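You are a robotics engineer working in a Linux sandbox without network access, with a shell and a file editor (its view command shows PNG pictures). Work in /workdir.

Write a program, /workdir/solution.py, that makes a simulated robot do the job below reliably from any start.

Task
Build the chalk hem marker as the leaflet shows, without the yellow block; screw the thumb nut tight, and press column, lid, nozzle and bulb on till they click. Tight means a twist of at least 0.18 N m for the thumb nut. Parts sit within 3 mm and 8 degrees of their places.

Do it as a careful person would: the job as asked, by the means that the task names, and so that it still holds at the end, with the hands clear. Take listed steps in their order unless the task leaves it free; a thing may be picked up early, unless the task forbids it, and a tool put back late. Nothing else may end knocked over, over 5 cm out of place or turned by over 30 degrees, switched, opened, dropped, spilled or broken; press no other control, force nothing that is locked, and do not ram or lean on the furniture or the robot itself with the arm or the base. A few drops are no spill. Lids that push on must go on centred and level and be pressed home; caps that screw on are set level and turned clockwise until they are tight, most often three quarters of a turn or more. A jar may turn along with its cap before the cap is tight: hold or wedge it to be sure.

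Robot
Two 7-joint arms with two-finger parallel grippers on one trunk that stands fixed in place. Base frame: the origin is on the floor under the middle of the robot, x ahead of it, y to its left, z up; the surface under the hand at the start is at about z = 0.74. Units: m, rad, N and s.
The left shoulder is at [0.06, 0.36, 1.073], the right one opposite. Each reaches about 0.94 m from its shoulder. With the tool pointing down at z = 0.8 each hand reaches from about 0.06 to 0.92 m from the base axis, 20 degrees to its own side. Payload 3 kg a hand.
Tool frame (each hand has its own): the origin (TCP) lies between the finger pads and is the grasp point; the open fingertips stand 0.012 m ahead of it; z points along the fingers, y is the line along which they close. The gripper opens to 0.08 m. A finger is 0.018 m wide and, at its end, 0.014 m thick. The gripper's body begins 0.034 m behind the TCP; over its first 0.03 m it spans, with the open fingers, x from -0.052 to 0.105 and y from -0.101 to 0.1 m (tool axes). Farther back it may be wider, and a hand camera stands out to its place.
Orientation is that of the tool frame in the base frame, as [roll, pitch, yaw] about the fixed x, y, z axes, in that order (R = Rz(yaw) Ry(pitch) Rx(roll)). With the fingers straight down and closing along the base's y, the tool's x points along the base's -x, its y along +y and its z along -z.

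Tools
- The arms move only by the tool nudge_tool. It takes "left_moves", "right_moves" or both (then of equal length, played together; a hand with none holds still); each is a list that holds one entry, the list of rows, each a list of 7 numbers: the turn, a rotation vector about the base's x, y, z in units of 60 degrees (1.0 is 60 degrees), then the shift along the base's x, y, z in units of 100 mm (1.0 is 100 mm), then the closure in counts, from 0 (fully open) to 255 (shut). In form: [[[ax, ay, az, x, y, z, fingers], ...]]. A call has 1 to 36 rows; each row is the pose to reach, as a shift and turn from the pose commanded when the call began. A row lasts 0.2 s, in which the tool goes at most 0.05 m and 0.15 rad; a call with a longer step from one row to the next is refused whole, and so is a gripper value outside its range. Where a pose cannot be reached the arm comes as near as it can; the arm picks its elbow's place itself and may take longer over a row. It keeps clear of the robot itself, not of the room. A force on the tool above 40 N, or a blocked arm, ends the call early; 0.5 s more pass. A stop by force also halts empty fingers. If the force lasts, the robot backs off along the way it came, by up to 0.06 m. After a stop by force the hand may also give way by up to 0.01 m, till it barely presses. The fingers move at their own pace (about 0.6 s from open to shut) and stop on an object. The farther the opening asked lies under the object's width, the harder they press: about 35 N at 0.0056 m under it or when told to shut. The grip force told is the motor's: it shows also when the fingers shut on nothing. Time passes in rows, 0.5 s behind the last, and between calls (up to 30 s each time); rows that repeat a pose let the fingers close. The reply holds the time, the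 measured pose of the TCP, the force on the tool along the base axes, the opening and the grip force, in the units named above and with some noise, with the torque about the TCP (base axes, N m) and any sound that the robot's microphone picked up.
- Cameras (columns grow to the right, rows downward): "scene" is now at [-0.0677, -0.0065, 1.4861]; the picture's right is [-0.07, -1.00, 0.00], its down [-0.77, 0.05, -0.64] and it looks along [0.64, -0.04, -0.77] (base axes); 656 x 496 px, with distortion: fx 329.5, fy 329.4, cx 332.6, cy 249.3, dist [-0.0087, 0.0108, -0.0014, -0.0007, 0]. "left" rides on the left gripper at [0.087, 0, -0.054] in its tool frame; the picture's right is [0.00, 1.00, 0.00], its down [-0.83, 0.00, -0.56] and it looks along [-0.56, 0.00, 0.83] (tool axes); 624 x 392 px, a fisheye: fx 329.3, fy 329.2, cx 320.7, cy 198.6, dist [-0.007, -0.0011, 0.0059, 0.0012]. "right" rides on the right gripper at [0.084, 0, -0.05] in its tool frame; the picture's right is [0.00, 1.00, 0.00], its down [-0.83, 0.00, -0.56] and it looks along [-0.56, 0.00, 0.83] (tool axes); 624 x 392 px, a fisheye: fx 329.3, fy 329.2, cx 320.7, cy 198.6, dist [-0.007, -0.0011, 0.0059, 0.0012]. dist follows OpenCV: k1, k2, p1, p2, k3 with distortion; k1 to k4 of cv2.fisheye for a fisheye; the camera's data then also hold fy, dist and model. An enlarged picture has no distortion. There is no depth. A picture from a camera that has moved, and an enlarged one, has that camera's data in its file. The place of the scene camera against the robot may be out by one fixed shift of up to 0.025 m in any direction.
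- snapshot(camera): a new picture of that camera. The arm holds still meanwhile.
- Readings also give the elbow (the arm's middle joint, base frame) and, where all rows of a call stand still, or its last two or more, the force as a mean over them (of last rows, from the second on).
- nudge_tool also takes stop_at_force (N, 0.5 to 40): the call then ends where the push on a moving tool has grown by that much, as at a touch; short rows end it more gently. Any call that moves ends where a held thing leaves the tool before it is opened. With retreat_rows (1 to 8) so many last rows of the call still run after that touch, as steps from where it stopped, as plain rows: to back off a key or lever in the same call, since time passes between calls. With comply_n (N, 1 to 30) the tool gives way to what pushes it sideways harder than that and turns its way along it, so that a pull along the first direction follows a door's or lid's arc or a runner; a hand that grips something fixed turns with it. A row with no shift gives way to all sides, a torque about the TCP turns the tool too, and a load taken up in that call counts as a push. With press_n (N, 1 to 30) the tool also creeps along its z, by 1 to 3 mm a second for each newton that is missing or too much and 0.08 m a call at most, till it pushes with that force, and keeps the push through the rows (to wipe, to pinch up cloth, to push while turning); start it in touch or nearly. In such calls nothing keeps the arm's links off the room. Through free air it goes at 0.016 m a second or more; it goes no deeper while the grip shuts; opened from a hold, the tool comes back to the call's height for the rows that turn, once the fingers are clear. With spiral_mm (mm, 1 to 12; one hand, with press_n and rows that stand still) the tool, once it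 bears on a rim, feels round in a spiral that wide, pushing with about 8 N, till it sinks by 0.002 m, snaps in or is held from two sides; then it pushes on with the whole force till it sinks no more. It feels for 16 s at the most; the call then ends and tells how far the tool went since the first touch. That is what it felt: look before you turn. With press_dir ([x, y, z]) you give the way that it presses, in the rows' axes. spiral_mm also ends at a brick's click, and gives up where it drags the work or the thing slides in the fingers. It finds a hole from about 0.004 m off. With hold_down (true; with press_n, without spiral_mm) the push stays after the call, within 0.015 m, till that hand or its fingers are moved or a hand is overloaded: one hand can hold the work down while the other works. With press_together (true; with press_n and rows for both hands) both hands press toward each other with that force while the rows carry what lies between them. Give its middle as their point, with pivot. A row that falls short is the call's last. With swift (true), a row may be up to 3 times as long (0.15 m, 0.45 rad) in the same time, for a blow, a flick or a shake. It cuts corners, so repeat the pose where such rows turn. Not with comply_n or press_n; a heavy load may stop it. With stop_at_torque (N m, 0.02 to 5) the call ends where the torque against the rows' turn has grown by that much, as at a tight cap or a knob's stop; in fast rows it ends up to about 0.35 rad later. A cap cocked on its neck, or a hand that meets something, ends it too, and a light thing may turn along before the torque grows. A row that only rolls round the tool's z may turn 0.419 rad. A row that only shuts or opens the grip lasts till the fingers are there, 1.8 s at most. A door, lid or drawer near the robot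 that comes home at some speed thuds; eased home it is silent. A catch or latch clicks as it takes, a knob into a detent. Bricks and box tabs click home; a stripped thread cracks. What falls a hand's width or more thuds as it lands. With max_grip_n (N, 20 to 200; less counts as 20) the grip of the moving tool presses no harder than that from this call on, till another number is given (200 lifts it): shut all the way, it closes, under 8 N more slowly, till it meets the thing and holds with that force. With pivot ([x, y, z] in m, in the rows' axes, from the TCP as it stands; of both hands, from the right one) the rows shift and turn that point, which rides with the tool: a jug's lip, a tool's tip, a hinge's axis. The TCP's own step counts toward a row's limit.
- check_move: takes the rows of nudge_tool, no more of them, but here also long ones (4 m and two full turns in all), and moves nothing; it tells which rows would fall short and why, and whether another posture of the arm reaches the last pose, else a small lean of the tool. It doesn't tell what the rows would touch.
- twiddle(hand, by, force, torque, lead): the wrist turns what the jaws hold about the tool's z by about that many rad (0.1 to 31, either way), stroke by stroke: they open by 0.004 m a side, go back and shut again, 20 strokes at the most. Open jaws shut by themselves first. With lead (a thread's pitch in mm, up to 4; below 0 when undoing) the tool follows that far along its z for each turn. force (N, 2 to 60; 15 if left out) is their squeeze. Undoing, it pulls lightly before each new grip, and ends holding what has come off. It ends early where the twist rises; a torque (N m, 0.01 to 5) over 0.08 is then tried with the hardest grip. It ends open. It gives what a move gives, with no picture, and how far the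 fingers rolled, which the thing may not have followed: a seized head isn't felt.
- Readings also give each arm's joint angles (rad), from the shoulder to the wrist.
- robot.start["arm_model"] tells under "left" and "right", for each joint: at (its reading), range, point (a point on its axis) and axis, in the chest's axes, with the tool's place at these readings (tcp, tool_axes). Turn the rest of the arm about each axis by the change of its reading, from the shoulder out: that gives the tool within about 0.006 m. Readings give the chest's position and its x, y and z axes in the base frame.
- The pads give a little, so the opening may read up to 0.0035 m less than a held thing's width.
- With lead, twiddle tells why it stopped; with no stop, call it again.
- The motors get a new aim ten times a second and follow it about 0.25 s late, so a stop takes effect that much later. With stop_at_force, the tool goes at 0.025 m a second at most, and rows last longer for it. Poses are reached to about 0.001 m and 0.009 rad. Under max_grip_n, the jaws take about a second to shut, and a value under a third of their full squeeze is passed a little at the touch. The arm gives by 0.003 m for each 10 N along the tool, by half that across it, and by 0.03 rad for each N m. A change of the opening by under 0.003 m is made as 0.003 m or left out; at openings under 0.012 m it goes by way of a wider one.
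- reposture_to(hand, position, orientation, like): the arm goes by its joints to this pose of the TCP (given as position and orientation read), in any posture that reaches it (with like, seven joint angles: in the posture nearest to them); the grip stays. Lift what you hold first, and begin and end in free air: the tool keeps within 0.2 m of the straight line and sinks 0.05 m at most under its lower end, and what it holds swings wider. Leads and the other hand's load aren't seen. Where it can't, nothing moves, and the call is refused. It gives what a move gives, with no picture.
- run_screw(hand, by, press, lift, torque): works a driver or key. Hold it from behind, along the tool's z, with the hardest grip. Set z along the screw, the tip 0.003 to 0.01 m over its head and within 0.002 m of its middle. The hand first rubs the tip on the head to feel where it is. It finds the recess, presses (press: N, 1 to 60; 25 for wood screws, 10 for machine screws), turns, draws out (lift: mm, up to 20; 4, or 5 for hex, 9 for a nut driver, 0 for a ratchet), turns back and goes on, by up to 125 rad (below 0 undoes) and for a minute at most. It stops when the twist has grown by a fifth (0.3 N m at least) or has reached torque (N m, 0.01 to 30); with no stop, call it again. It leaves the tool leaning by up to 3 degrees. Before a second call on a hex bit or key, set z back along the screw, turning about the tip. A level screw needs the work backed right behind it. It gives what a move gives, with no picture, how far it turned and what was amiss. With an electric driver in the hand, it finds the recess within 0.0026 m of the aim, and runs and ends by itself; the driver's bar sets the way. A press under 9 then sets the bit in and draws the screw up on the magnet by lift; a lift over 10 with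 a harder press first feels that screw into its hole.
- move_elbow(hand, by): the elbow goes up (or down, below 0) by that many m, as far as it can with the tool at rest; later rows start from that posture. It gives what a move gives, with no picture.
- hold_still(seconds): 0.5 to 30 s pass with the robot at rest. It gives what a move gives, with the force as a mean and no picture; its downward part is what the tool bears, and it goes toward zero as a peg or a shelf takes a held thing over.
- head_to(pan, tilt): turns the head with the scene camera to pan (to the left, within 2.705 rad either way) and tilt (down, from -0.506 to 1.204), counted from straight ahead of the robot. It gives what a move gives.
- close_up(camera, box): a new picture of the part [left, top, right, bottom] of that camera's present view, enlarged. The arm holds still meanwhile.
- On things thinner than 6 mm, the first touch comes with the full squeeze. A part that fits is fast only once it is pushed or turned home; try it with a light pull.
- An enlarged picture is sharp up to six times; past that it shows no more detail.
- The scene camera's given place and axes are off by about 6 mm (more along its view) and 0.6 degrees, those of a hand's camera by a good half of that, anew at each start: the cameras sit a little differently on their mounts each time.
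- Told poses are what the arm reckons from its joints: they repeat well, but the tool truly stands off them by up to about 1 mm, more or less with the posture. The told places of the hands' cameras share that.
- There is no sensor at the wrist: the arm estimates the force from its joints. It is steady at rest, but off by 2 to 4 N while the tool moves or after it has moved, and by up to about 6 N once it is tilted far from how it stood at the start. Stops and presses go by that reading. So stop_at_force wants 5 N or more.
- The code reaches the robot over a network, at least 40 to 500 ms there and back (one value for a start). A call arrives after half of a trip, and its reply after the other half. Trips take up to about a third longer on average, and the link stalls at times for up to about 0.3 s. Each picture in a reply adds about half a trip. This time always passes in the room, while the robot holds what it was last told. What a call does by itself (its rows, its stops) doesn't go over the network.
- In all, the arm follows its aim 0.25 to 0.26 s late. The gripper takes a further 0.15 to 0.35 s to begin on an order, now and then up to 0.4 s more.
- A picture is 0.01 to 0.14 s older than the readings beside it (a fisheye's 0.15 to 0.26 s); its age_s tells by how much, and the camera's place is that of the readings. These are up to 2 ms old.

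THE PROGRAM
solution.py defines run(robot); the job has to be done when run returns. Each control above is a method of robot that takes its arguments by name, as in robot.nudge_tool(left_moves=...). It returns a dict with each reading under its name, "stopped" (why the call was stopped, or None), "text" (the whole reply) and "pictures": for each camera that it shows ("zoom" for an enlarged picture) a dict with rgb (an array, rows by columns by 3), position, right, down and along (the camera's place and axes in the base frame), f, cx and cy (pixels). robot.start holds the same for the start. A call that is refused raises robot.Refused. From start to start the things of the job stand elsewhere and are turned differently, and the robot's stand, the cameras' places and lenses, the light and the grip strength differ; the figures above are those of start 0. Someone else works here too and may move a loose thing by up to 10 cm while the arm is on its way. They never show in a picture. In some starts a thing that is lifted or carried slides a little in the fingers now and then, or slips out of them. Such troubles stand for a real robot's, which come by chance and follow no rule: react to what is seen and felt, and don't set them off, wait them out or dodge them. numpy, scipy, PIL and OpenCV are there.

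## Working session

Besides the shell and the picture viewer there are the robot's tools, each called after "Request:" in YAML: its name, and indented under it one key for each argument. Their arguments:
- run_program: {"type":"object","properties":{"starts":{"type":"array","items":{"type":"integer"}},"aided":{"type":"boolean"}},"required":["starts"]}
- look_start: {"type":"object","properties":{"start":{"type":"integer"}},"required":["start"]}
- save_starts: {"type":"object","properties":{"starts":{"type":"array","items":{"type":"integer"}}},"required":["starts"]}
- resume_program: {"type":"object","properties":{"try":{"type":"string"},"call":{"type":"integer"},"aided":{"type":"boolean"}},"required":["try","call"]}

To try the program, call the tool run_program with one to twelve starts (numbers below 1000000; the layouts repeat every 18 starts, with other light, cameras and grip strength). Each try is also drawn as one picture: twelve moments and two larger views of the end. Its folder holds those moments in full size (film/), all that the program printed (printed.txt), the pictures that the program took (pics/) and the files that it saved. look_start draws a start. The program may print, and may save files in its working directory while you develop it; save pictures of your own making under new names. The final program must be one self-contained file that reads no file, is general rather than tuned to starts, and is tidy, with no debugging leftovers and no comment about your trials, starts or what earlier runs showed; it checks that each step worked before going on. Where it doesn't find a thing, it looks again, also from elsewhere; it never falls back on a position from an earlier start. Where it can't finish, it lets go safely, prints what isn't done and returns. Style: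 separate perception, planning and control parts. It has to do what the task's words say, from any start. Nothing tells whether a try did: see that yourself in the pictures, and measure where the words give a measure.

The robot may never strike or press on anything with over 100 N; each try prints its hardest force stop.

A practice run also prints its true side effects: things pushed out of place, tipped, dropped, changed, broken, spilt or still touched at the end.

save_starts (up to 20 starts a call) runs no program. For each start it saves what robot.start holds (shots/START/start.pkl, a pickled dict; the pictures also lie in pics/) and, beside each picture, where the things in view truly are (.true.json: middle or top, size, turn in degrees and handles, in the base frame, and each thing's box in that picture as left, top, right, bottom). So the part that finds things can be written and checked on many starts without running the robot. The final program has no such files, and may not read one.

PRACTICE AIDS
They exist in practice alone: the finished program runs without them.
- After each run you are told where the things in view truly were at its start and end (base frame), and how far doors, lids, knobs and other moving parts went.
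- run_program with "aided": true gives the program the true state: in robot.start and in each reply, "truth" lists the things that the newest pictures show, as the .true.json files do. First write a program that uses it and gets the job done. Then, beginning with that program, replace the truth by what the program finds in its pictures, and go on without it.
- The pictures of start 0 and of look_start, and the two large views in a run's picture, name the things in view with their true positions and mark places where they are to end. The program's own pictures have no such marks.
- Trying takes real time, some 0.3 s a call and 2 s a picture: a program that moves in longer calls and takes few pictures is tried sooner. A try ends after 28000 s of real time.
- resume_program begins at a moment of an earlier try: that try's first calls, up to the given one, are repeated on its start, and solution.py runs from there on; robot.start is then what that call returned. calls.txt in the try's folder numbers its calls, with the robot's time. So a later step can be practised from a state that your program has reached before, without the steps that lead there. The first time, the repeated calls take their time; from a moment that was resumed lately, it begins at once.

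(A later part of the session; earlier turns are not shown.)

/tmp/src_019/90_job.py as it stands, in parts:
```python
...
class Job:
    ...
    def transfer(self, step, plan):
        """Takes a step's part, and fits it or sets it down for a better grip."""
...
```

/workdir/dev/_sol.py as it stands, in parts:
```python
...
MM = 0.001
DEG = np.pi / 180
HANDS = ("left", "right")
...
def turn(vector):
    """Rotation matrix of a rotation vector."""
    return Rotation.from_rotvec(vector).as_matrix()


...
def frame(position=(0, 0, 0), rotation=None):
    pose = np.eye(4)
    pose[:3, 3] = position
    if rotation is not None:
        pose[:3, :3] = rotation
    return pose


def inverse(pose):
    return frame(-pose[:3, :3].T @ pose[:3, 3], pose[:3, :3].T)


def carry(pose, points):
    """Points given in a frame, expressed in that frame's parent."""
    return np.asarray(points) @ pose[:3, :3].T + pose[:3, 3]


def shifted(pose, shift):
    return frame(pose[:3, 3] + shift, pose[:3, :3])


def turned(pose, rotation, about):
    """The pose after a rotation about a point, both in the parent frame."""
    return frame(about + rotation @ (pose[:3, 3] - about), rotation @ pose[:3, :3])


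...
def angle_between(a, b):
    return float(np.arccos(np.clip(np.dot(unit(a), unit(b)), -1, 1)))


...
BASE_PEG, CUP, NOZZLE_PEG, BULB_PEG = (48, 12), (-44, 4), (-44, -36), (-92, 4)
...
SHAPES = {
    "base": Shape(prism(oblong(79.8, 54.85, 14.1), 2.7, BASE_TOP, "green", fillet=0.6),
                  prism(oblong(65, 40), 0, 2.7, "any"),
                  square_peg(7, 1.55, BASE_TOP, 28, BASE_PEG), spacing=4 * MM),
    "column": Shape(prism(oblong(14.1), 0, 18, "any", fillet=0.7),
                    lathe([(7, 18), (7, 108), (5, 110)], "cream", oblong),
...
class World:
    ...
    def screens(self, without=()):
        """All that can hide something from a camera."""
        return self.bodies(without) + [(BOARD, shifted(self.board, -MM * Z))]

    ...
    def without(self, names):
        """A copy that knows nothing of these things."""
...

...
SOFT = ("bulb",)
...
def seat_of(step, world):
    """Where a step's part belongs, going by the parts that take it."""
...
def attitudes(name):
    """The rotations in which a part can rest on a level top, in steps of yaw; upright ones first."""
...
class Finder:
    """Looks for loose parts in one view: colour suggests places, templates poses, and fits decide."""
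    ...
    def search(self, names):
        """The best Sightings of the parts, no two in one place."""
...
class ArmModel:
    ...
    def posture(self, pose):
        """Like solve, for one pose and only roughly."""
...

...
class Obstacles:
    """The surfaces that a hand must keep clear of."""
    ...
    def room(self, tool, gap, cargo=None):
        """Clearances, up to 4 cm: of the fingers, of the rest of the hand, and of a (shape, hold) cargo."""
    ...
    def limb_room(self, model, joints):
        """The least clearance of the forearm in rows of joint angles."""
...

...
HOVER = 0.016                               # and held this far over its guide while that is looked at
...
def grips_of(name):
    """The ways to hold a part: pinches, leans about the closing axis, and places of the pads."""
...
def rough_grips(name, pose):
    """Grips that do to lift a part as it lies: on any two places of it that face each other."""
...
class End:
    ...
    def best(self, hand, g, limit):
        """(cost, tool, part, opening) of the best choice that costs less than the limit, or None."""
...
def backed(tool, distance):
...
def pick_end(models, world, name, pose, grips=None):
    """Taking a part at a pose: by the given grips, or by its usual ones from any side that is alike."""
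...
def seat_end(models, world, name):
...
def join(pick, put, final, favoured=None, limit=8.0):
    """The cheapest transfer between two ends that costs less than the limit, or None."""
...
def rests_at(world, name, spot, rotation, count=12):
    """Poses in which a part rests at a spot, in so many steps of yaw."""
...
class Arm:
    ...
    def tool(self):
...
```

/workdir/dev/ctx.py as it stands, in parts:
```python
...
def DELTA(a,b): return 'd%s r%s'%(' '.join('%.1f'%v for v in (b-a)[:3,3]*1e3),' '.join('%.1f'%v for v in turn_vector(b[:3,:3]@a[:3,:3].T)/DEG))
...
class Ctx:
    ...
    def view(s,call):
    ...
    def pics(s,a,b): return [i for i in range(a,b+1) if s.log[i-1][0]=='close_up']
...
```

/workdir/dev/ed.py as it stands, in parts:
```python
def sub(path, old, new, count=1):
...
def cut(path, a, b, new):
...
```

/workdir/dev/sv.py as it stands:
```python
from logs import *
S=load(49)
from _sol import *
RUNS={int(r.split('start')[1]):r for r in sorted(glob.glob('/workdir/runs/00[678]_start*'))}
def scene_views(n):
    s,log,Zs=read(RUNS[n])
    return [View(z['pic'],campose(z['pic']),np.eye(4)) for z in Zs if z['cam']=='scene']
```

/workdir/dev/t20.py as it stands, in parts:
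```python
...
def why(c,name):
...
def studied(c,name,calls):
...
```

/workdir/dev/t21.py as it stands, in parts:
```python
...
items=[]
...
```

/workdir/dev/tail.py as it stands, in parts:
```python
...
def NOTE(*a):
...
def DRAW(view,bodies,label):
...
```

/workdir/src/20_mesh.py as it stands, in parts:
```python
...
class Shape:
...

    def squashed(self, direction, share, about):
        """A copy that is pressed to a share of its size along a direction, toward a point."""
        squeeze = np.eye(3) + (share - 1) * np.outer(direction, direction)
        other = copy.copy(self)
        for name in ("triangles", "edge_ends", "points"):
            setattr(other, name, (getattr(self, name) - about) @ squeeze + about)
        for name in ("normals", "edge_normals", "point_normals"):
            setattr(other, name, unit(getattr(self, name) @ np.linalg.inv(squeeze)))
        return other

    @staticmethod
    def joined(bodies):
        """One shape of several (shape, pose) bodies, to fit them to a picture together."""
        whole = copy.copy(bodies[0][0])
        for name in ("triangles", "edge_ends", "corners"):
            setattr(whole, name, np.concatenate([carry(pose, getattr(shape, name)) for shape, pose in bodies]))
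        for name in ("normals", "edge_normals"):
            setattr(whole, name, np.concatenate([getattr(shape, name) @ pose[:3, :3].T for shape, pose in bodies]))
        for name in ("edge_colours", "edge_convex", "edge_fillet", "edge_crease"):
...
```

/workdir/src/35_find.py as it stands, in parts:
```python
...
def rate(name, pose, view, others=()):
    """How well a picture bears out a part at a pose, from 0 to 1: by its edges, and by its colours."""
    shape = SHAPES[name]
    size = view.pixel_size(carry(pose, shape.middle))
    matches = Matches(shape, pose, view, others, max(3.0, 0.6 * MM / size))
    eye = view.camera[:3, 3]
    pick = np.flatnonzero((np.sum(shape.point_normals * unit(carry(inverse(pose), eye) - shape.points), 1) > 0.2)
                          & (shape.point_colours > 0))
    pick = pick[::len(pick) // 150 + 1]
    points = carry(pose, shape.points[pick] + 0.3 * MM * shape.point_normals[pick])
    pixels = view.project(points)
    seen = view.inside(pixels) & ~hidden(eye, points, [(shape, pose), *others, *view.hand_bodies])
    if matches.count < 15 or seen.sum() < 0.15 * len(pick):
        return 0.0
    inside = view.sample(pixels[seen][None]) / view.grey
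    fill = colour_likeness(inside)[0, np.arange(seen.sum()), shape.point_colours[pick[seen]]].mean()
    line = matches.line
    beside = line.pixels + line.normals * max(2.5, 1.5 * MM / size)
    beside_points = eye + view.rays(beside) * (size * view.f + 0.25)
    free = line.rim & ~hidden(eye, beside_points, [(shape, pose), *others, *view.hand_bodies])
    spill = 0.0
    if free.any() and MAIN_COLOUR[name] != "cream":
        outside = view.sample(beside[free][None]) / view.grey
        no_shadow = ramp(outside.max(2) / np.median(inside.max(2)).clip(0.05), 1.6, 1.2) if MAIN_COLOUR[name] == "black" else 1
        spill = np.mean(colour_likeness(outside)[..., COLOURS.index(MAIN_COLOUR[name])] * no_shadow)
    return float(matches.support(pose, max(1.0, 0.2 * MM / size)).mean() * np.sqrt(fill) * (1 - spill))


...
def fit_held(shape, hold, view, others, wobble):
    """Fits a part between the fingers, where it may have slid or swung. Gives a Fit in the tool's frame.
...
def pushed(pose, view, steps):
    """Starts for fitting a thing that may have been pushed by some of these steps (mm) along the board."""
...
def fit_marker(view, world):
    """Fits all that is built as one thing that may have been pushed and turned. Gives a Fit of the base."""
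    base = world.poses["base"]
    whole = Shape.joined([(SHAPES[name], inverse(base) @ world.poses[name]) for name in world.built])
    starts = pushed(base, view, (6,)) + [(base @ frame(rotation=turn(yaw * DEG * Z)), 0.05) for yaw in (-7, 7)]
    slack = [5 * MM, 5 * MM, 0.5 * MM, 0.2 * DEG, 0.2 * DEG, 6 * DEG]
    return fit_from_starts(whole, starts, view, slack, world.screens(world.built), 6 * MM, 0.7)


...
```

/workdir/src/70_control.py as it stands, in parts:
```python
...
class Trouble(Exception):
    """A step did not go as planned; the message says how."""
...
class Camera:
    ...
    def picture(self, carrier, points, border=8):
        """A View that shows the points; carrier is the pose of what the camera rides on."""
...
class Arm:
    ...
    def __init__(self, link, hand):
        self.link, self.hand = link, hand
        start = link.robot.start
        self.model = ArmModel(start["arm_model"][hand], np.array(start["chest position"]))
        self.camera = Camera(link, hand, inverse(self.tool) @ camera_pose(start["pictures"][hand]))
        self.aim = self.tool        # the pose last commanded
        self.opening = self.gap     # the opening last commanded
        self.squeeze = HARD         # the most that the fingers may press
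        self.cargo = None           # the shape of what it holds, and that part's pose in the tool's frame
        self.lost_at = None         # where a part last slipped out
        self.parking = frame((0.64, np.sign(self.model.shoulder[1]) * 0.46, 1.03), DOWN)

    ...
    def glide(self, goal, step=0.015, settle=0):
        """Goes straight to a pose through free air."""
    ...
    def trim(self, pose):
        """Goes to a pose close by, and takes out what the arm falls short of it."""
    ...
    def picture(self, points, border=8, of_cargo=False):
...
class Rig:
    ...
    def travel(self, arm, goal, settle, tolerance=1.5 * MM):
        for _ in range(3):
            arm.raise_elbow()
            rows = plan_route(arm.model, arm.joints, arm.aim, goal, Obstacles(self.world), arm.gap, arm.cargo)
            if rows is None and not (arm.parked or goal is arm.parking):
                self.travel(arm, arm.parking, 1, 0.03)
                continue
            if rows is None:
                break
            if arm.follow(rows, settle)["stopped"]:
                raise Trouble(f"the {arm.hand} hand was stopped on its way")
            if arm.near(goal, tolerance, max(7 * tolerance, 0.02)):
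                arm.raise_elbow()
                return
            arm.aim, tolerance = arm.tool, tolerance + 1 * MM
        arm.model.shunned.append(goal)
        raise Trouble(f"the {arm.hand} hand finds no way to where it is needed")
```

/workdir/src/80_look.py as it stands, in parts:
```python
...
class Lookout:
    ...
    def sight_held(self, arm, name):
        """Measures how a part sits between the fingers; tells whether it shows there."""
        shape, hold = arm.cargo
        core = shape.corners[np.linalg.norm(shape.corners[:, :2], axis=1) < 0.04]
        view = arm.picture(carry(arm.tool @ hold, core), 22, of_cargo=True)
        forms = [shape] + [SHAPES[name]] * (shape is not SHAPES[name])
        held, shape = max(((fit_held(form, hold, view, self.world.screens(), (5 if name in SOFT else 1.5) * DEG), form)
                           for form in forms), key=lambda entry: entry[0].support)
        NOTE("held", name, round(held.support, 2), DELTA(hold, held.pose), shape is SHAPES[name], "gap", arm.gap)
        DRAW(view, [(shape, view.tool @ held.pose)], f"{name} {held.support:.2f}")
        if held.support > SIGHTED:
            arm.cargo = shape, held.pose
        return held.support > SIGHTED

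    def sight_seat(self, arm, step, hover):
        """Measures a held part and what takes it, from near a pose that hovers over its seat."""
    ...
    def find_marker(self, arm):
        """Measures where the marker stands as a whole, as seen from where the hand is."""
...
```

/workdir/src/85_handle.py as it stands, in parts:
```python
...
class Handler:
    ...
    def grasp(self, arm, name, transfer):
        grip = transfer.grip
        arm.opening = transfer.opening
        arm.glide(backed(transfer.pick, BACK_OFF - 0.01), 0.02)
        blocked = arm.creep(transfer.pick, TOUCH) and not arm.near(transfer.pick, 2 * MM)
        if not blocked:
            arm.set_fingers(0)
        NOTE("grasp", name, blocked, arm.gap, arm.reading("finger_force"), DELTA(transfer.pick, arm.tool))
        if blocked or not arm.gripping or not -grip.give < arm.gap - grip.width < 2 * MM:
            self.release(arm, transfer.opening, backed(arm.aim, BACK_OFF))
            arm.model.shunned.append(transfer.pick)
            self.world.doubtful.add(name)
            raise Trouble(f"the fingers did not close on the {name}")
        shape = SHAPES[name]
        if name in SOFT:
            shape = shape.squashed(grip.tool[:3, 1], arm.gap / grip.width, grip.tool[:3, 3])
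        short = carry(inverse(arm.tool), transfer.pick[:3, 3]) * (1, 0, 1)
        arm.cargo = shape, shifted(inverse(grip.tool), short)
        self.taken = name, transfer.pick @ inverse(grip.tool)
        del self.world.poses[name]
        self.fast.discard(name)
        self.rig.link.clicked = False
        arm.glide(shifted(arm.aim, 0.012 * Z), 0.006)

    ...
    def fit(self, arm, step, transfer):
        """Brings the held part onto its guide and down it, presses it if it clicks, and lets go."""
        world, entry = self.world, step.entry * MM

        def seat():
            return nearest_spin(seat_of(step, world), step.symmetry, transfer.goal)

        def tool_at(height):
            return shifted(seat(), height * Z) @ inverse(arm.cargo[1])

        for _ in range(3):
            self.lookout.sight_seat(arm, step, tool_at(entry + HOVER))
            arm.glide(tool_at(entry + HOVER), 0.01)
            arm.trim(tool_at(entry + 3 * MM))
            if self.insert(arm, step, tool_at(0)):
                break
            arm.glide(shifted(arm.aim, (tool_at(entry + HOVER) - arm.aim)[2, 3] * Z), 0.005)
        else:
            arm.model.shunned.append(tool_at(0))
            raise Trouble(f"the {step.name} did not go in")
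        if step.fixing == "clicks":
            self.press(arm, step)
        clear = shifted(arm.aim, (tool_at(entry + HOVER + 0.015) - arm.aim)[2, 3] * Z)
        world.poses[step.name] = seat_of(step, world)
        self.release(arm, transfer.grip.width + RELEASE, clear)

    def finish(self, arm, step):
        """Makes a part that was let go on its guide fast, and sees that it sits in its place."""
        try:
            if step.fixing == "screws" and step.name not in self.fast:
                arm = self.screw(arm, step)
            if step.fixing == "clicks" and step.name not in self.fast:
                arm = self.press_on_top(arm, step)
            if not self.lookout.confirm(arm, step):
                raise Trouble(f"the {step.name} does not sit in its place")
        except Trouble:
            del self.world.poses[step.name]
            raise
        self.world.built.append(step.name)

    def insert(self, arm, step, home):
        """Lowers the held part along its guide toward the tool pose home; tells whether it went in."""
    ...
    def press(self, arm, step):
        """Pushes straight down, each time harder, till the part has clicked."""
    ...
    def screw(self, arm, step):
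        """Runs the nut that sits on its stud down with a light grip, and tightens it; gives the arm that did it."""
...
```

View /tmp/m.png

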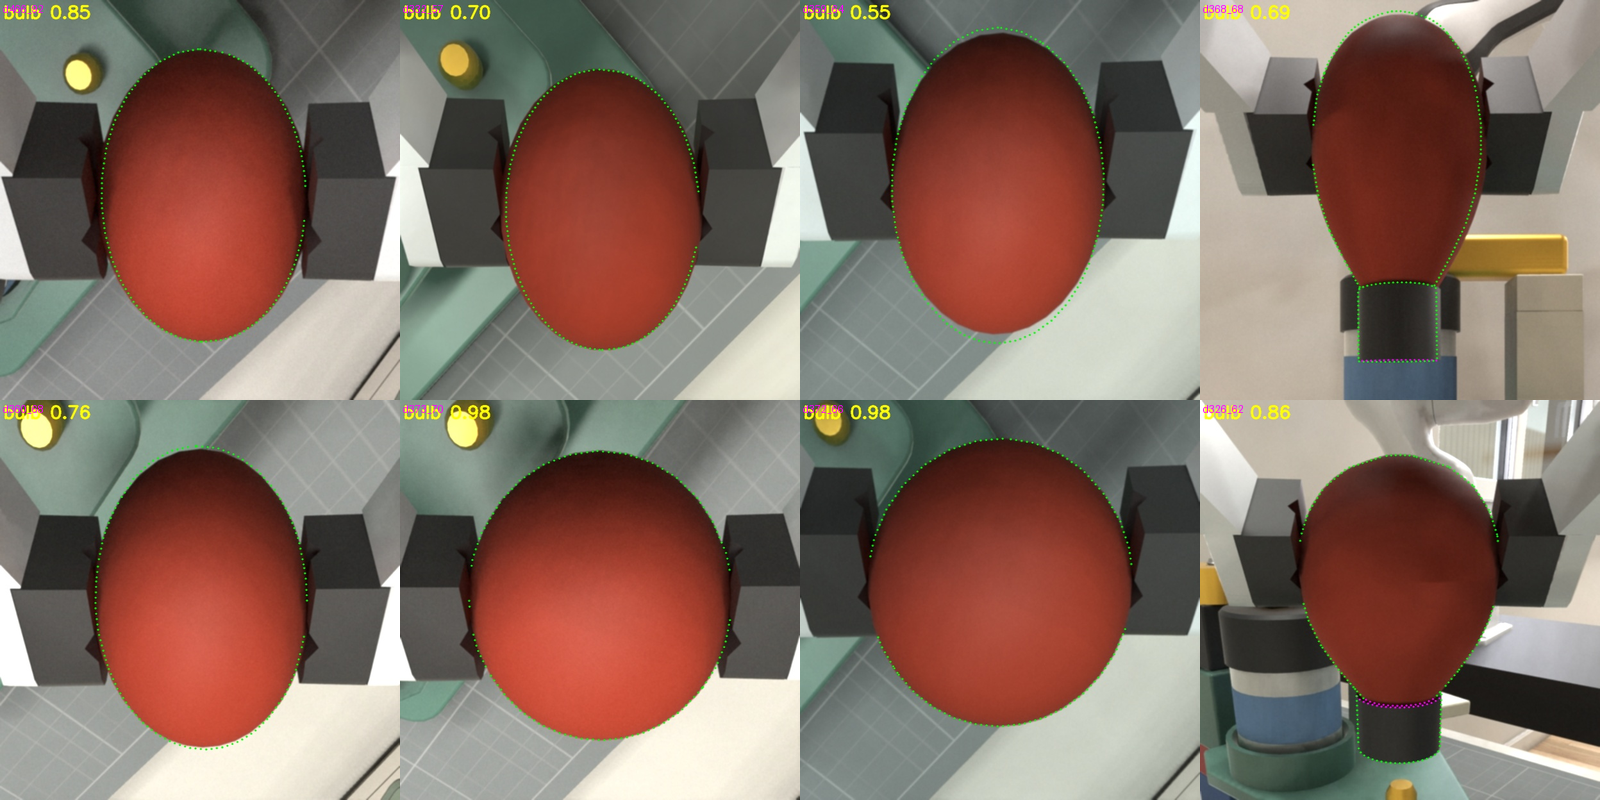

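```bash
cd /workdir/dev; cat > t26.py <<'EOF'
import sys,glob,re,collections
A=collections.defaultdict(list)
for pat in sys.argv[1:]:
  for d in sorted(glob.glob('/workdir/runs/%s_start*/notes.txt'%pat)):
    part=None; cur=[]
    for l in open(d):
        if '=====' in l: part=l.split()[2]
        m=re.match(r'\[\d+\] press (\d+) d(\S+) (\S+) (\S+) .*\] (\S+)',l)
        if m: cur.append('%s:%.0f%s'%(m[1],-float(m[4]),'*' if 'snap' in l else ''))
        elif cur: A[part].append(','.join(cur)); cur=[]
for k,v in A.items(): print(k,dict(collections.Counter(v)))
EOF
python3 t26.py 019 020; python3 ins.py '020_*' | cut -c1-220 | head -20; R=../runs; python3 mont.py /tmp/m.png 4 400 $R/020_start31/d211_* $R/020_start23/d363_* $R/020_start34/d520_* 
```

```text
column {'22:1*': 18, '22:2*': 4, '22:-0': 1}
lid {'22:1*': 17, '22:3*': 1, '22:2*': 1, '22:4*': 1, '22:0': 2}
nozzle {'22:5*': 10, '22:0': 1, '22:6*': 3, '22:4*': 5, '22:1': 3}
bulb {'22:8,32:2*': 1, '22:1*': 7, '22:-0,32:0,22:1*': 2, '22:0,32:2*': 1, '22:2*': 2, '22:1,32:2,22:1*': 1, '22:0,32:0,22:1*': 1, '22:0,32:4*': 1, '22:0,32:0,22:2,32:18': 1}
18 | col L p22! | blu L | red L | car L | sle L | nut L | jar R | sie R | lid R p22! | noz R* R f(-0.1,2.3,3) p22! | pip R | bul R p22!
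21 | col L f(-0.3,-3.4,1) p22! | blu L | red L f(-1.4,0.2,29) | car L f(-1.0,0.8,1) | sle L | nut L f(-0.8,1.9,6) | jar R | sie R | lid R p22! | noz R* R* R f(-0.5,-2.1,4) p22! | pip R | bul R f(1.6,2.3,5) f(0.6,0.5,5) f
23 | col L p22! | blu L | red L | car L | sle L L* L | nut L f(-0.9,-2.0,5) | jar L | sie R | lid R f(-0.3,0.1,-0) p22 | noz R* R* R* R p22! | pip R* R* R R* R R* T R* R R* R R* R R* T R* R R* R R* R R* T R* R R* R R* R 
24 | col R p22! | blu L | red L | car R | sle L f(-0.8,-0.4,1) | nut L f(-1.0,0.6,6) | jar R | sie R | lid R f(-0.3,0.3,0) p22 | noz R* R p22! | pip R | bul R* R* L p22!Traceback (most recent call last):
  File "/workdir/dev/ins.py", line 5, in <module>
    for l in open(d+'/notes.txt'):
             ~~~~^^^^^^^^^^^^^^^^
FileNotFoundError: [Errno 2] No such file or directory: '/workdir/runs/020_start27/notes.txt'
```

View /tmp/m.png

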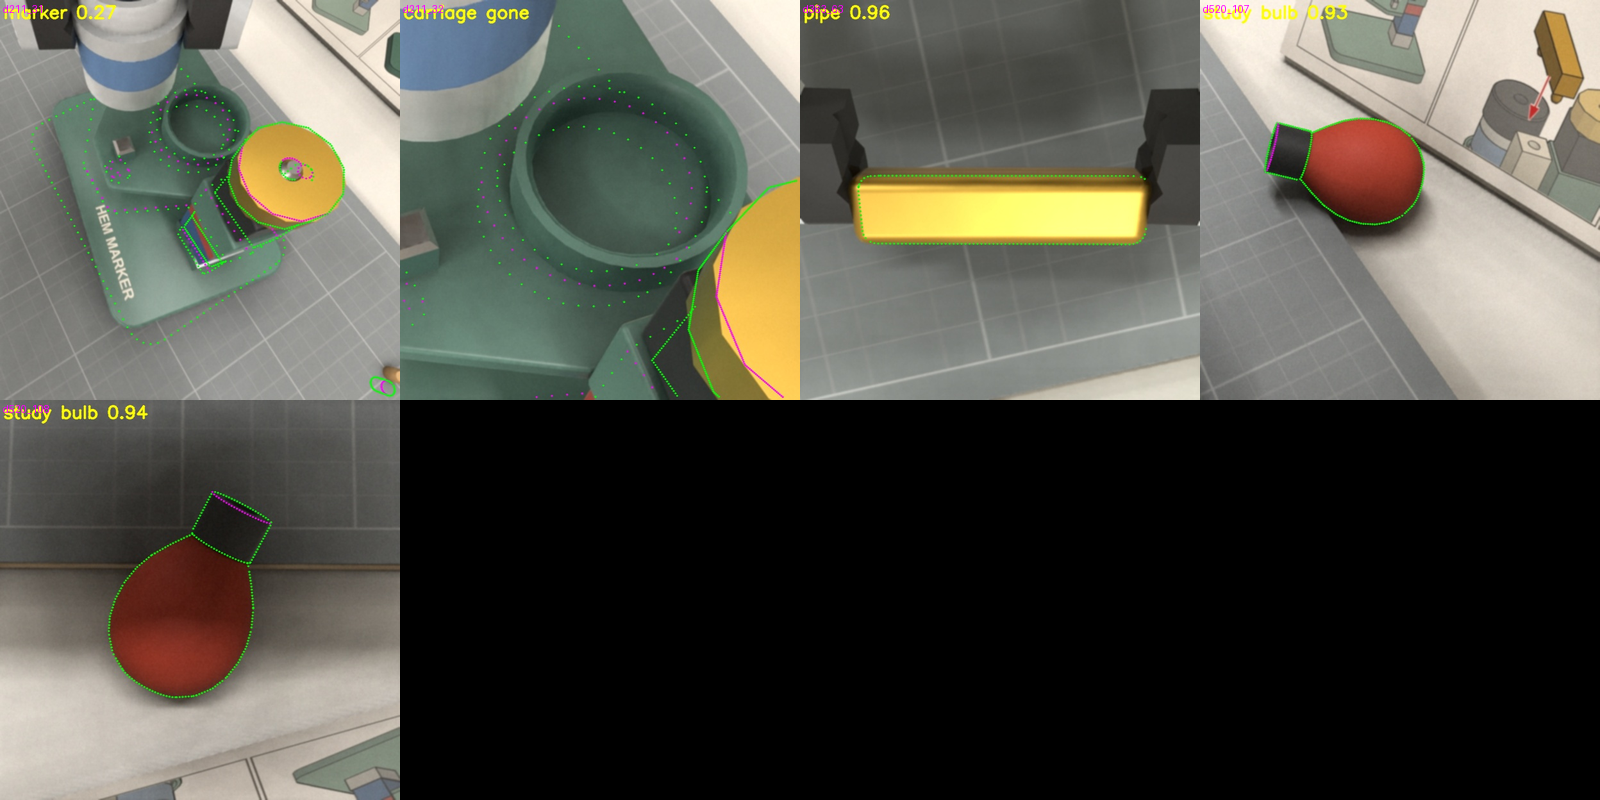

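```bash
cd /workdir/dev; export OMP_NUM_THREADS=1 OPENBLAS_NUM_THREADS=1; cat > t27.py <<'EOF'
from t20 import *
import collections
c=Ctx('020_start23','pipe'); w=c.world; models=c.models; name='pipe'
seat=seat_end(models,w,name); G=grips_of(name); ob=Obstacles(w,[name])
lean=lambda g:round(angle_between(G[g].tool[:3,2],-Z)/DEG)
desc=lambda g:(lean(g),*(G[g].tool[:3,3]*1e3).round().astype(int)[[0,2]].tolist())
ends=[g for g in range(len(G)) if G[g].width>0.05]
print('end grips',collections.Counter(lean(g) for g in ends))
for h in HANDS:
    ok={g:r[0] for g in ends for r in [seat.best(h,g,20)] if r}
    print(h,'seat ok',{l:(sum(lean(g)==l for g in ok),round(min(v for g,v in ok.items() if lean(g)==l),1)) for l in sorted({lean(g) for g in ok})})
    side=[r for r in attitudes(name) if abs(r[2,0])>0.9][0]
    P=collections.defaultdict(list)
    for rest in rests_at(w,name,np.array([0.55,-0.1,0.749]),side,8):
        p=pick_end(models,w,name,rest)
        for g in ends:
            r=p.best(h,g,20)
            if r: P[g].append(r[0])
    print('   pick ok',[(desc(g),round(min(v)+G[g].cost,1),g in ok and round(ok[g],1)) for g,v in P.items() if lean(g)<80])
c=Ctx('020_start34','bulb'); w=c.world; w.poses['bulb']=frame((0.87,-0.067,0.74),turn(1.5*X)); w.doubtful.add('bulb')
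vs=[c.view(k) for k in c.pics(517,520)]; print(len(vs))
s=Finder(vs[0],w.without(['bulb']),np.array([0.862,-0.059,0.761])).search(['bulb'])['bulb']; w.poses['bulb']=s.pose; studied(c,'bulb',c.pics(517,520)); why(c,'bulb')
pickle.dump((w.board,w.poses,w.built),open('/tmp/w34.pkl','wb'))
g=rough_grips('bulb',w.poses['bulb']); p=pick_end(c.models,w,'bulb',w.poses['bulb'],g); ob=Obstacles(w,['bulb'])
for h in HANDS:
    fin=np.flatnonzero(np.isfinite(p.bounds[h][:,0])); R=[]
    for k in fin[::max(len(fin)//600,1)]:
        T=p.tools[k,0]; R.append((*np.min([ob.room(backed(T,d),g[k].width+0.006)[:2] for d in (0,.015,.035,.055)],0),ob.limb_room(c.models[h],c.models[h].posture(T)[0]),c.models[h].posture(backed(T,.055))[1]/1e3,angle_between(T[:3,2],-Z)/DEG/1e3))
    R=np.array(R)*1e3; print(h,len(g),len(fin),R[np.argsort(-np.min(R[:,:3]-(1.2,1.5,15),1))[:4]].round(1).tolist())
EOF
python3 t27.py; head -30 fake.py; head -24 t7.py | cut -c1-200
```

```text
end grips Counter({135: 52, 158: 50, 112: 50, 90: 46, 68: 46, 45: 46, 56: 44, 33: 44, 22: 44, 12: 42, 80: 40, 180: 25, 0: 8})
left seat ok {0: (3, 0.0), 12: (10, 0.1), 22: (6, 0.4), 33: (4, 0.7), 45: (4, 0.9), 56: (4, 1.2), 68: (4, 1.4), 80: (4, 2.1)}
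   pick ok [((68, -11, 14), 2.3, False), ((68, -11, 12), 2.3, False), ((68, 11, 14), 2.3, False), ((68, 11, 12), 2.3, False)]
right seat ok {0: (3, 0.1), 12: (5, 0.2), 22: (3, 0.4), 33: (2, 0.7), 45: (4, 1.5), 56: (2, 2.5)}
   pick ok [((68, -11, 14), 2.1, False), ((68, -11, 12), 2.1, False), ((68, 11, 14), 2.1, False), ((68, 11, 12), 2.1, False)]
2
== bulb mid [ 0.862 -0.059  0.759] in board [ 0.173 -0.006  0.011] z [ 0.75 -0.64 -0.18] y [0.49 0.36 0.79] low 0.7388 base [ 0.73 -0.05  0.76] leaflet [ 0.934 -0.163  0.74 ] 15
  near {'leaflet': 22, 'base': 48}
   left bounds ok 0 of 2170 pick ok 0 []
   right bounds ok 13 of 2170 pick ok 0 []
     best (fingers, body, limb, lean, slant) [[0.0, 0.0, -23.5, 130.0, 40.7], [0.0, 0.0, -23.5, 130.0, 40.7], [0.3, 0.0, -23.5, 130.0, 40.7]]
# truth-based worlds for offline planning tests
from logs import *
S=load(79)
from _sol import *
exec(open('/workdir/dev/x_truth.py').read())
def start_of(n): return pickle.load(open('/workdir/shots/%d/start.pkl'%n,'rb'))
from sv import *
from multiprocessing import Pool
NAMES={'hem marker base':'base','blue gauge block':'blue block','red gauge block':'red block','yellow gauge block':'yellow block','marker carriage':'carriage','top sleeve':'sleeve','chalk jar':'jar','
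D=pickle.load(open('scenes.pkl','rb'))
def getview(n):
    v=View.__new__(View); v.__dict__.update(D[n][0]); v.image=v.image.astype(np.float32); w=World(D[n][1]); w.poses['leaflet']=D[n][2]; return v,w
def job(n):
    cv2.setNumThreads(1)
    v,w=getview(n); t=time.time(); ALL=[]; got=find_parts(v,w,list(SYMMETRY),w.board[:3,3]); T={NAMES[k]:o for k,o in truth_of(n).items() if k in NAMES}
    line='%d (%.0fs)'%(n,time.time()-t)
    for name in SYMMETRY:
        mid=lambda s:carry(s.pose,SHAPES[name].middle)
        wrong=max([s.score for s in ALL if s.name==name and np.linalg.norm(mid(s)-T[name]['centre'])>.02]+[0])
        if name not in got: line+=' [%s MISSING %s]'%(name,[round(s.score,2) for s in ALL if s.name==name]); continue
        s=got[name]; e=np.linalg.norm(mid(s)-T[name]['centre'])*1e3; dt=angle_between(s.pose[:3,2],Z)/DEG-T[name]['tilt']
        bad=e>(6 if name!='carriage' else 12) or abs(dt)>8 or s.score<.55 or wrong>s.score-.15
        if bad:
            for q in [s]+[q for q in ALL if q.name==name and q.score==wrong and wrong>s.score-.15]:
                cv2.imwrite('tmp/%02d_%s_%.2f.png'%(n,name.split()[0],q.score),cv2.resize(overlay(S,v,[(SHAPES[name],q.pose)],2,count=90),(200,200))[...,::-1])
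        if bad: line+=' [%s e%.0f dt%.0f %.2f/%.2f]'%(name,e,dt,s.score,wrong)
    print(line,flush=True)
    w.poses.update({k:s.pose for k,s in got.items()})
    return n,w.board,w.poses
if __name__=='__main__':Traceback (most recent call last):
  File "/workdir/dev/t27.py", line 29, in <module>
    R=np.array(R)*1e3; print(h,len(g),len(fin),R[np.argsort(-np.min(R[:,:3]-(1.2,1.5,15),1))[:4]].round(1).tolist())
                                                                    ~^^^^^^
IndexError: too many indices for array: array is 1-dimensional, but 2 were indexed
```

```bash
cd /workdir; export OMP_NUM_THREADS=1 OPENBLAS_NUM_THREADS=1; cat > /tmp/e5.py <<'EOF'
import sys; sys.path.insert(0,'/workdir/dev')
from ed import *
cut('20_mesh.py','    def squashed(','    @staticmethod','')
sub('85_handle.py','''        shape = SHAPES[name]
        if name in SOFT:
            shape = shape.squashed(grip.tool[:3, 1], arm.gap / grip.width, grip.tool[:3, 3])
        short = carry(inverse(arm.tool), transfer.pick[:3, 3]) * (1, 0, 1)
        arm.cargo = shape, shifted(inverse(grip.tool), short)
''','''        short = carry(inverse(arm.tool), transfer.pick[:3, 3]) * (1, 0, 1)
        arm.cargo, arm.cargo_width = (SHAPES[name], shifted(inverse(grip.tool), short)), grip.width
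''')
sub('70_control.py','''        self.lost_at = None ''','''        self.cargo_width = 0.0      # how wide that part is between the pads, unless they squash it
        self.lost_at = None ''')
cut('80_look.py','''        """Measures how a part sits between the fingers; tells''','        DRAW(view, [(shape, view.tool @ held.pose)]','''        """Measures how a part sits between the fingers, unless it is squashed out of shape; tells whether it is there."""
        if name in SOFT and arm.gap < arm.cargo_width - 4 * MM:
            return arm.gripping
        shape, hold = arm.cargo
        core = shape.corners[np.linalg.norm(shape.corners[:, :2], axis=1) < 0.04]
        view = arm.picture(carry(arm.tool @ hold, core), 22, of_cargo=True)
        held = fit_held(shape, hold, view, self.world.screens(), (3 if name in SOFT else 1.5) * DEG)
        NOTE("held", name, round(held.support, 2), DELTA(hold, held.pose), "gap", arm.gap)
''')
cut('85_handle.py','''        for _ in range(3):
            self.lookout.sight_seat''','        clear = shifted','''        for last in (False, False, False, True):
            self.lookout.sight_seat(arm, step, tool_at(entry + HOVER))
            gap = arm.gap
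            arm.glide(tool_at(entry + HOVER), 0.01)
            arm.trim(tool_at(entry + 3 * MM))
            if abs(arm.gap - gap) > 2 * MM:     # the part has slid, or has sprung back into shape
                self.lookout.sight_held(arm, step.name)
                arm.trim(tool_at(entry + 3 * MM))
            if self.insert(arm, step, tool_at(0)) and (step.fixing != "clicks" or self.press(arm, step) or last):
                break
            arm.glide(shifted(arm.aim, (tool_at(entry + HOVER) - arm.aim)[2, 3] * Z), 0.005)
        else:
            arm.model.shunned.append(tool_at(0))
            raise Trouble(f"the {step.name} did not go in")
''')
cut('35_find.py','    starts = pushed(base, view, (6,))','    slack = [5 * MM, 5 * MM, 0.5','''    column = carry(base, np.r_[BASE_PEG, 0] * MM)
    starts = [(turned(pose, turn(yaw * DEG * Z), column), handicap + 0.003 * abs(yaw))
              for yaw in (0, -6, 6, -12, -18, -24) for pose, handicap in pushed(base, view, (6,) if yaw in (0, -12) else ())]
''')
sub('85_handle.py','''                arm = self.screw(arm, step)
''','''                arm = self.screw(arm, step)
                self.lookout.find_marker(arm)
                self.world.poses[step.name] = seat_of(step, self.world)
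''')
EOF
python3 /tmp/e5.py; cd dev; sed -i 's/ if lean(g)<80\])/ if lean(g)<91 and g in ok])/' t27.py; sed -n 1,18p t27.py > t28.py; python3 t28.py; grep -h -B3 "22 d.* None\|32 d.* None" ../runs/019_*/notes.txt ../runs/020_*/notes.txt | grep -c snap; grep -h -A8 "held bulb" ../runs/019_*/notes.txt ../runs/020_start{21,30,31,32}/notes.txt | grep -v "guide\|seated\|marker\|^--" | cut -c1-100 | head -70
```

```text
end grips Counter({135: 52, 158: 50, 112: 50, 90: 46, 68: 46, 45: 46, 56: 44, 33: 44, 22: 44, 12: 42, 80: 40, 180: 25, 0: 8})
left seat ok {0: (3, 0.0), 12: (10, 0.1), 22: (6, 0.4), 33: (4, 0.7), 45: (4, 0.9), 56: (4, 1.2), 68: (4, 1.4), 80: (4, 2.1)}
right seat ok {0: (3, 0.1), 12: (5, 0.2), 22: (3, 0.4), 33: (2, 0.7), 45: (4, 1.5), 56: (2, 2.5)}
7
[335] held bulb 0.57 d3.4 0.3 -3.6 r-6.6 -0.1 -3.5
[340] down True d-3.1 -2.8 8.2 r0.3 -0.2 -0.1 [1.8, 1.6, 1.5] None
[341] feel d-3.1 -3.1 6.5 r0.4 -0.0 1.8 {'right hand out of reach, approached as far as the arm can'
[342] down True d-2.7 -3.1 5.4 r0.4 0.0 0.9 [-0.4, 4.2, 0.9] None
[343] feel d-2.8 -2.7 0.3 r0.2 -0.3 0.7 {'right hand out of reach, approached as far as the arm can'
[345] press 22 d0.0 1.3 -8.1 r0.4 -0.4 0.5 [5.5, 7.5, 6.6] None
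[346] press 32 d-1.4 0.5 -2.0 r0.1 -1.1 0.1 [7.2, 10.9, 29.6] snap
[322] held bulb 0.68 d-1.1 0.3 -1.9 r-1.1 -2.8 0.0
[326] down True d0.2 0.3 2.4 r-0.2 0.2 -0.0 [-0.2, 1.1, 0.3] None
[328] press 22 d-0.1 -0.4 -1.1 r-0.3 0.1 -0.0 [1.1, 0.9, 0.3] snap
[331] held bulb 0.57 d1.0 0.1 0.7 r3.1 0.1 0.3
[336] down True d0.7 -0.1 9.5 r0.0 -0.1 -0.3 [0.1, -1.0, -1.7] None
[337] feel d0.0 4.8 1.0 r-0.2 -0.3 -2.0 {'the left tool went since the first touch': [-0.0013, 0.004
[339] press 22 d0.6 -0.4 0.4 r-0.2 0.1 -0.2 [1.4, -2.6, 2.3] None
[340] press 32 d0.0 0.3 -0.3 r0.1 -0.3 -0.2 [0.6, -2.4, 2.6] None
[346] press 22 d0.5 -0.2 -1.0 r0.1 -0.3 -0.1 [1.3, 0.3, 1.5] snap
[399] held bulb 0.74 d-1.2 1.4 -2.5 r-1.0 -3.3 -2.0
[403] down True d-0.2 0.7 8.9 r0.0 -0.0 -0.1 [-0.9, 0.0, -1.1] None
[404] feel d-3.4 -2.3 -0.3 r-0.8 -0.2 -0.4 {'stopped': 'stopped in row 3 (left hand): it sank and be
[406] press 22 d0.4 -0.3 -0.3 r0.0 -0.2 0.2 [-2.7, 1.7, 2.1] None
[407] press 32 d0.8 0.8 -1.6 r-0.2 -0.7 0.3 [-5.1, 3.4, -0.9] snap
[351] held bulb 0.97 d0.6 -0.1 1.3 r1.7 3.7 0.1
[355] down True d-0.0 0.7 2.8 r-0.1 0.2 0.1 [-0.4, -1.9, 1.7] None
[357] press 22 d-0.1 -0.2 -1.5 r0.6 0.0 0.1 [-0.9, -4.1, 1.8] snap
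[35] held bulb 0.79 d-0.3 -1.2 -0.4 r3.6 -0.0 3.3
[37] set down False d0.4 -0.1 -1.5 r0.1 -0.3 -0.1
[39] ===== column t=106
[39] plan column left True 0.1 slant 0 0 tcp [  0.   0. 105.]
[41] inspect column (0.93, array([ 0.3,  0.3, -0.1]), 0.1)
[44] grasp column False 0.0138 27.1 d-0.2 -0.1 0.2 r0.0 0.1 -0.3
[47] held column 0.94 d-0.4 0.1 -0.2 r-0.1 -0.1 -0.2
[51] down True d0.1 -0.6 1.4 r-0.0 -0.1 -0.2 [-1.7, -1.3, 2.9] None
[486] held bulb 0.6 d-3.1 0.5 0.7 r-2.3 -11.9 -2.9
[491] down True d0.0 -0.3 10.4 r-0.3 0.1 0.3 [-1.5, 1.1, 3.1] None
[492] feel d0.6 -4.0 0.5 r0.0 -0.5 -0.1 {'stopped': 'stopped in row 3 (left hand): it sank and bears
[494] press 22 d0.2 0.5 -0.7 r-0.0 0.1 0.0 [-2.9, 1.1, 5.7] None
[495] press 32 d0.4 0.0 -1.8 r-0.1 -0.4 0.1 [-11.7, 3.0, 34.8] None
[500] press 22 d1.1 -0.4 -0.8 r-0.2 -0.4 -0.1 [-1.1, 0.0, 3.9] snap
[381] held bulb 0.52 d2.5 0.8 -3.3 r-0.3 4.5 0.9
[385] down True d0.1 0.7 0.1 r-0.1 0.0 0.2 [-0.1, -3.4, 2.6] None
[387] press 22 d-0.2 -0.1 -1.1 r-0.4 -0.3 -0.1 [0.3, -3.5, 3.3] snap
[363] held bulb 0.6 d3.7 -0.6 -2.8 r3.4 4.7 -0.4
[367] down True d0.6 0.6 9.8 r0.2 0.1 -0.3 [-0.6, -0.2, 1.5] None
[368] feel d3.7 2.8 0.9 r0.2 -0.0 -0.5 {'stopped': 'stopped in row 3 (right hand): it sank and bears
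[370] press 22 d0.2 0.1 0.1 r-0.1 0.1 0.1 [-1.5, -2.0, 4.0] None
[371] press 32 d0.9 -0.1 -0.5 r0.1 0.4 -0.2 [-3.7, -0.4, 4.8] None
[378] press 22 d0.5 0.9 -1.0 r-0.1 0.1 -0.0 [-0.3, 1.3, 0.5] snap
[360] held bulb 0.76 d2.5 -2.5 -0.4 r4.5 1.3 2.9 False gap 0.0289
[365] down True d0.3 0.3 14.1 r-0.1 0.1 0.0 [2.0, 0.8, 3.0] None
[366] feel d1.6 2.3 5.3 r-0.0 -0.8 -0.2 {'stopped': 'stopped in row 3 (right hand): it sank and bear
[367] down True d1.6 2.3 5.3 r-0.0 -0.8 -0.2 [0.2, -1.3, 4.4] None
[368] feel d0.6 0.5 5.1 r1.2 -1.5 0.4 {'stopped': 'stopped in row 3 (right hand): it sank and bears 
[369] down True d0.5 0.8 5.1 r1.0 -1.7 0.3 [1.4, -0.4, 4.4] None
[373] held bulb 0.98 d-1.2 1.9 2.7 r-3.2 2.5 -2.0 True gap 0.0364
[378] down True d0.2 0.1 12.3 r-0.0 0.5 -0.0 [1.2, 0.6, 3.3] None
[379] feel d2.3 -0.6 3.8 r0.3 0.3 -0.2 {'stopped': 'stopped in row 3 (right hand): it sank and bears
[380] press 22 d-0.5 0.1 -1.8 r-0.3 -0.6 -0.1 [0.6, -0.5, 3.7] snap
[332] held bulb 0.7 d0.5 -5.5 0.4 r4.7 1.3 6.3 False gap 0.0276
[336] down True d0.1 0.4 12.0 r0.1 -0.1 -0.1 [0.1, -2.3, 1.6] None
[337] feel d2.8 4.8 3.6 r0.2 -0.3 0.3 {'stopped': 'stopped in row 3 (right hand): it sank and bears 
[338] press 22 d0.1 0.2 -0.5 r-0.3 -0.2 -0.2 [-2.2, -3.1, 4.8] None
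[339] press 32 d0.5 0.0 -0.3 r-0.1 -0.3 -0.1 [-2.0, -1.7, 5.5] None
[345] press 22 d0.3 0.2 -1.2 r0.0 -0.2 0.0 [0.6, -0.5, 2.3] snap
[368] held bulb 0.69 d1.4 0.5 -2.5 r-6.1 0.2 -4.5 False gap 0.0282
[372] down True d0.8 0.2 11.1 r0.1 -0.0 0.1 [0.2, -0.2, 2.3] None
[373] feel d1.8 1.0 2.4 r0.6 -0.2 0.1 {'stopped': 'stopped in row 3 (left hand): it sank and bears a
[374] press 22 d-0.2 0.8 -1.3 r-0.2 0.0 -0.0 [0.5, -1.0, 2.0] snap
[359] held bulb 0.55 d5.4 4.3 0.3 r-3.1 5.6 -5.3 False gap 0.0282
[364] down True d0.9 0.4 14.9 r-0.2 -0.5 0.1 [2.2, 1.0, 1.0] None
[365] feel d-0.8 -4.2 6.1 r-0.8 0.3 -0.9 {'stopped': 'stopped in row 3 (right hand): it sank and bea
```

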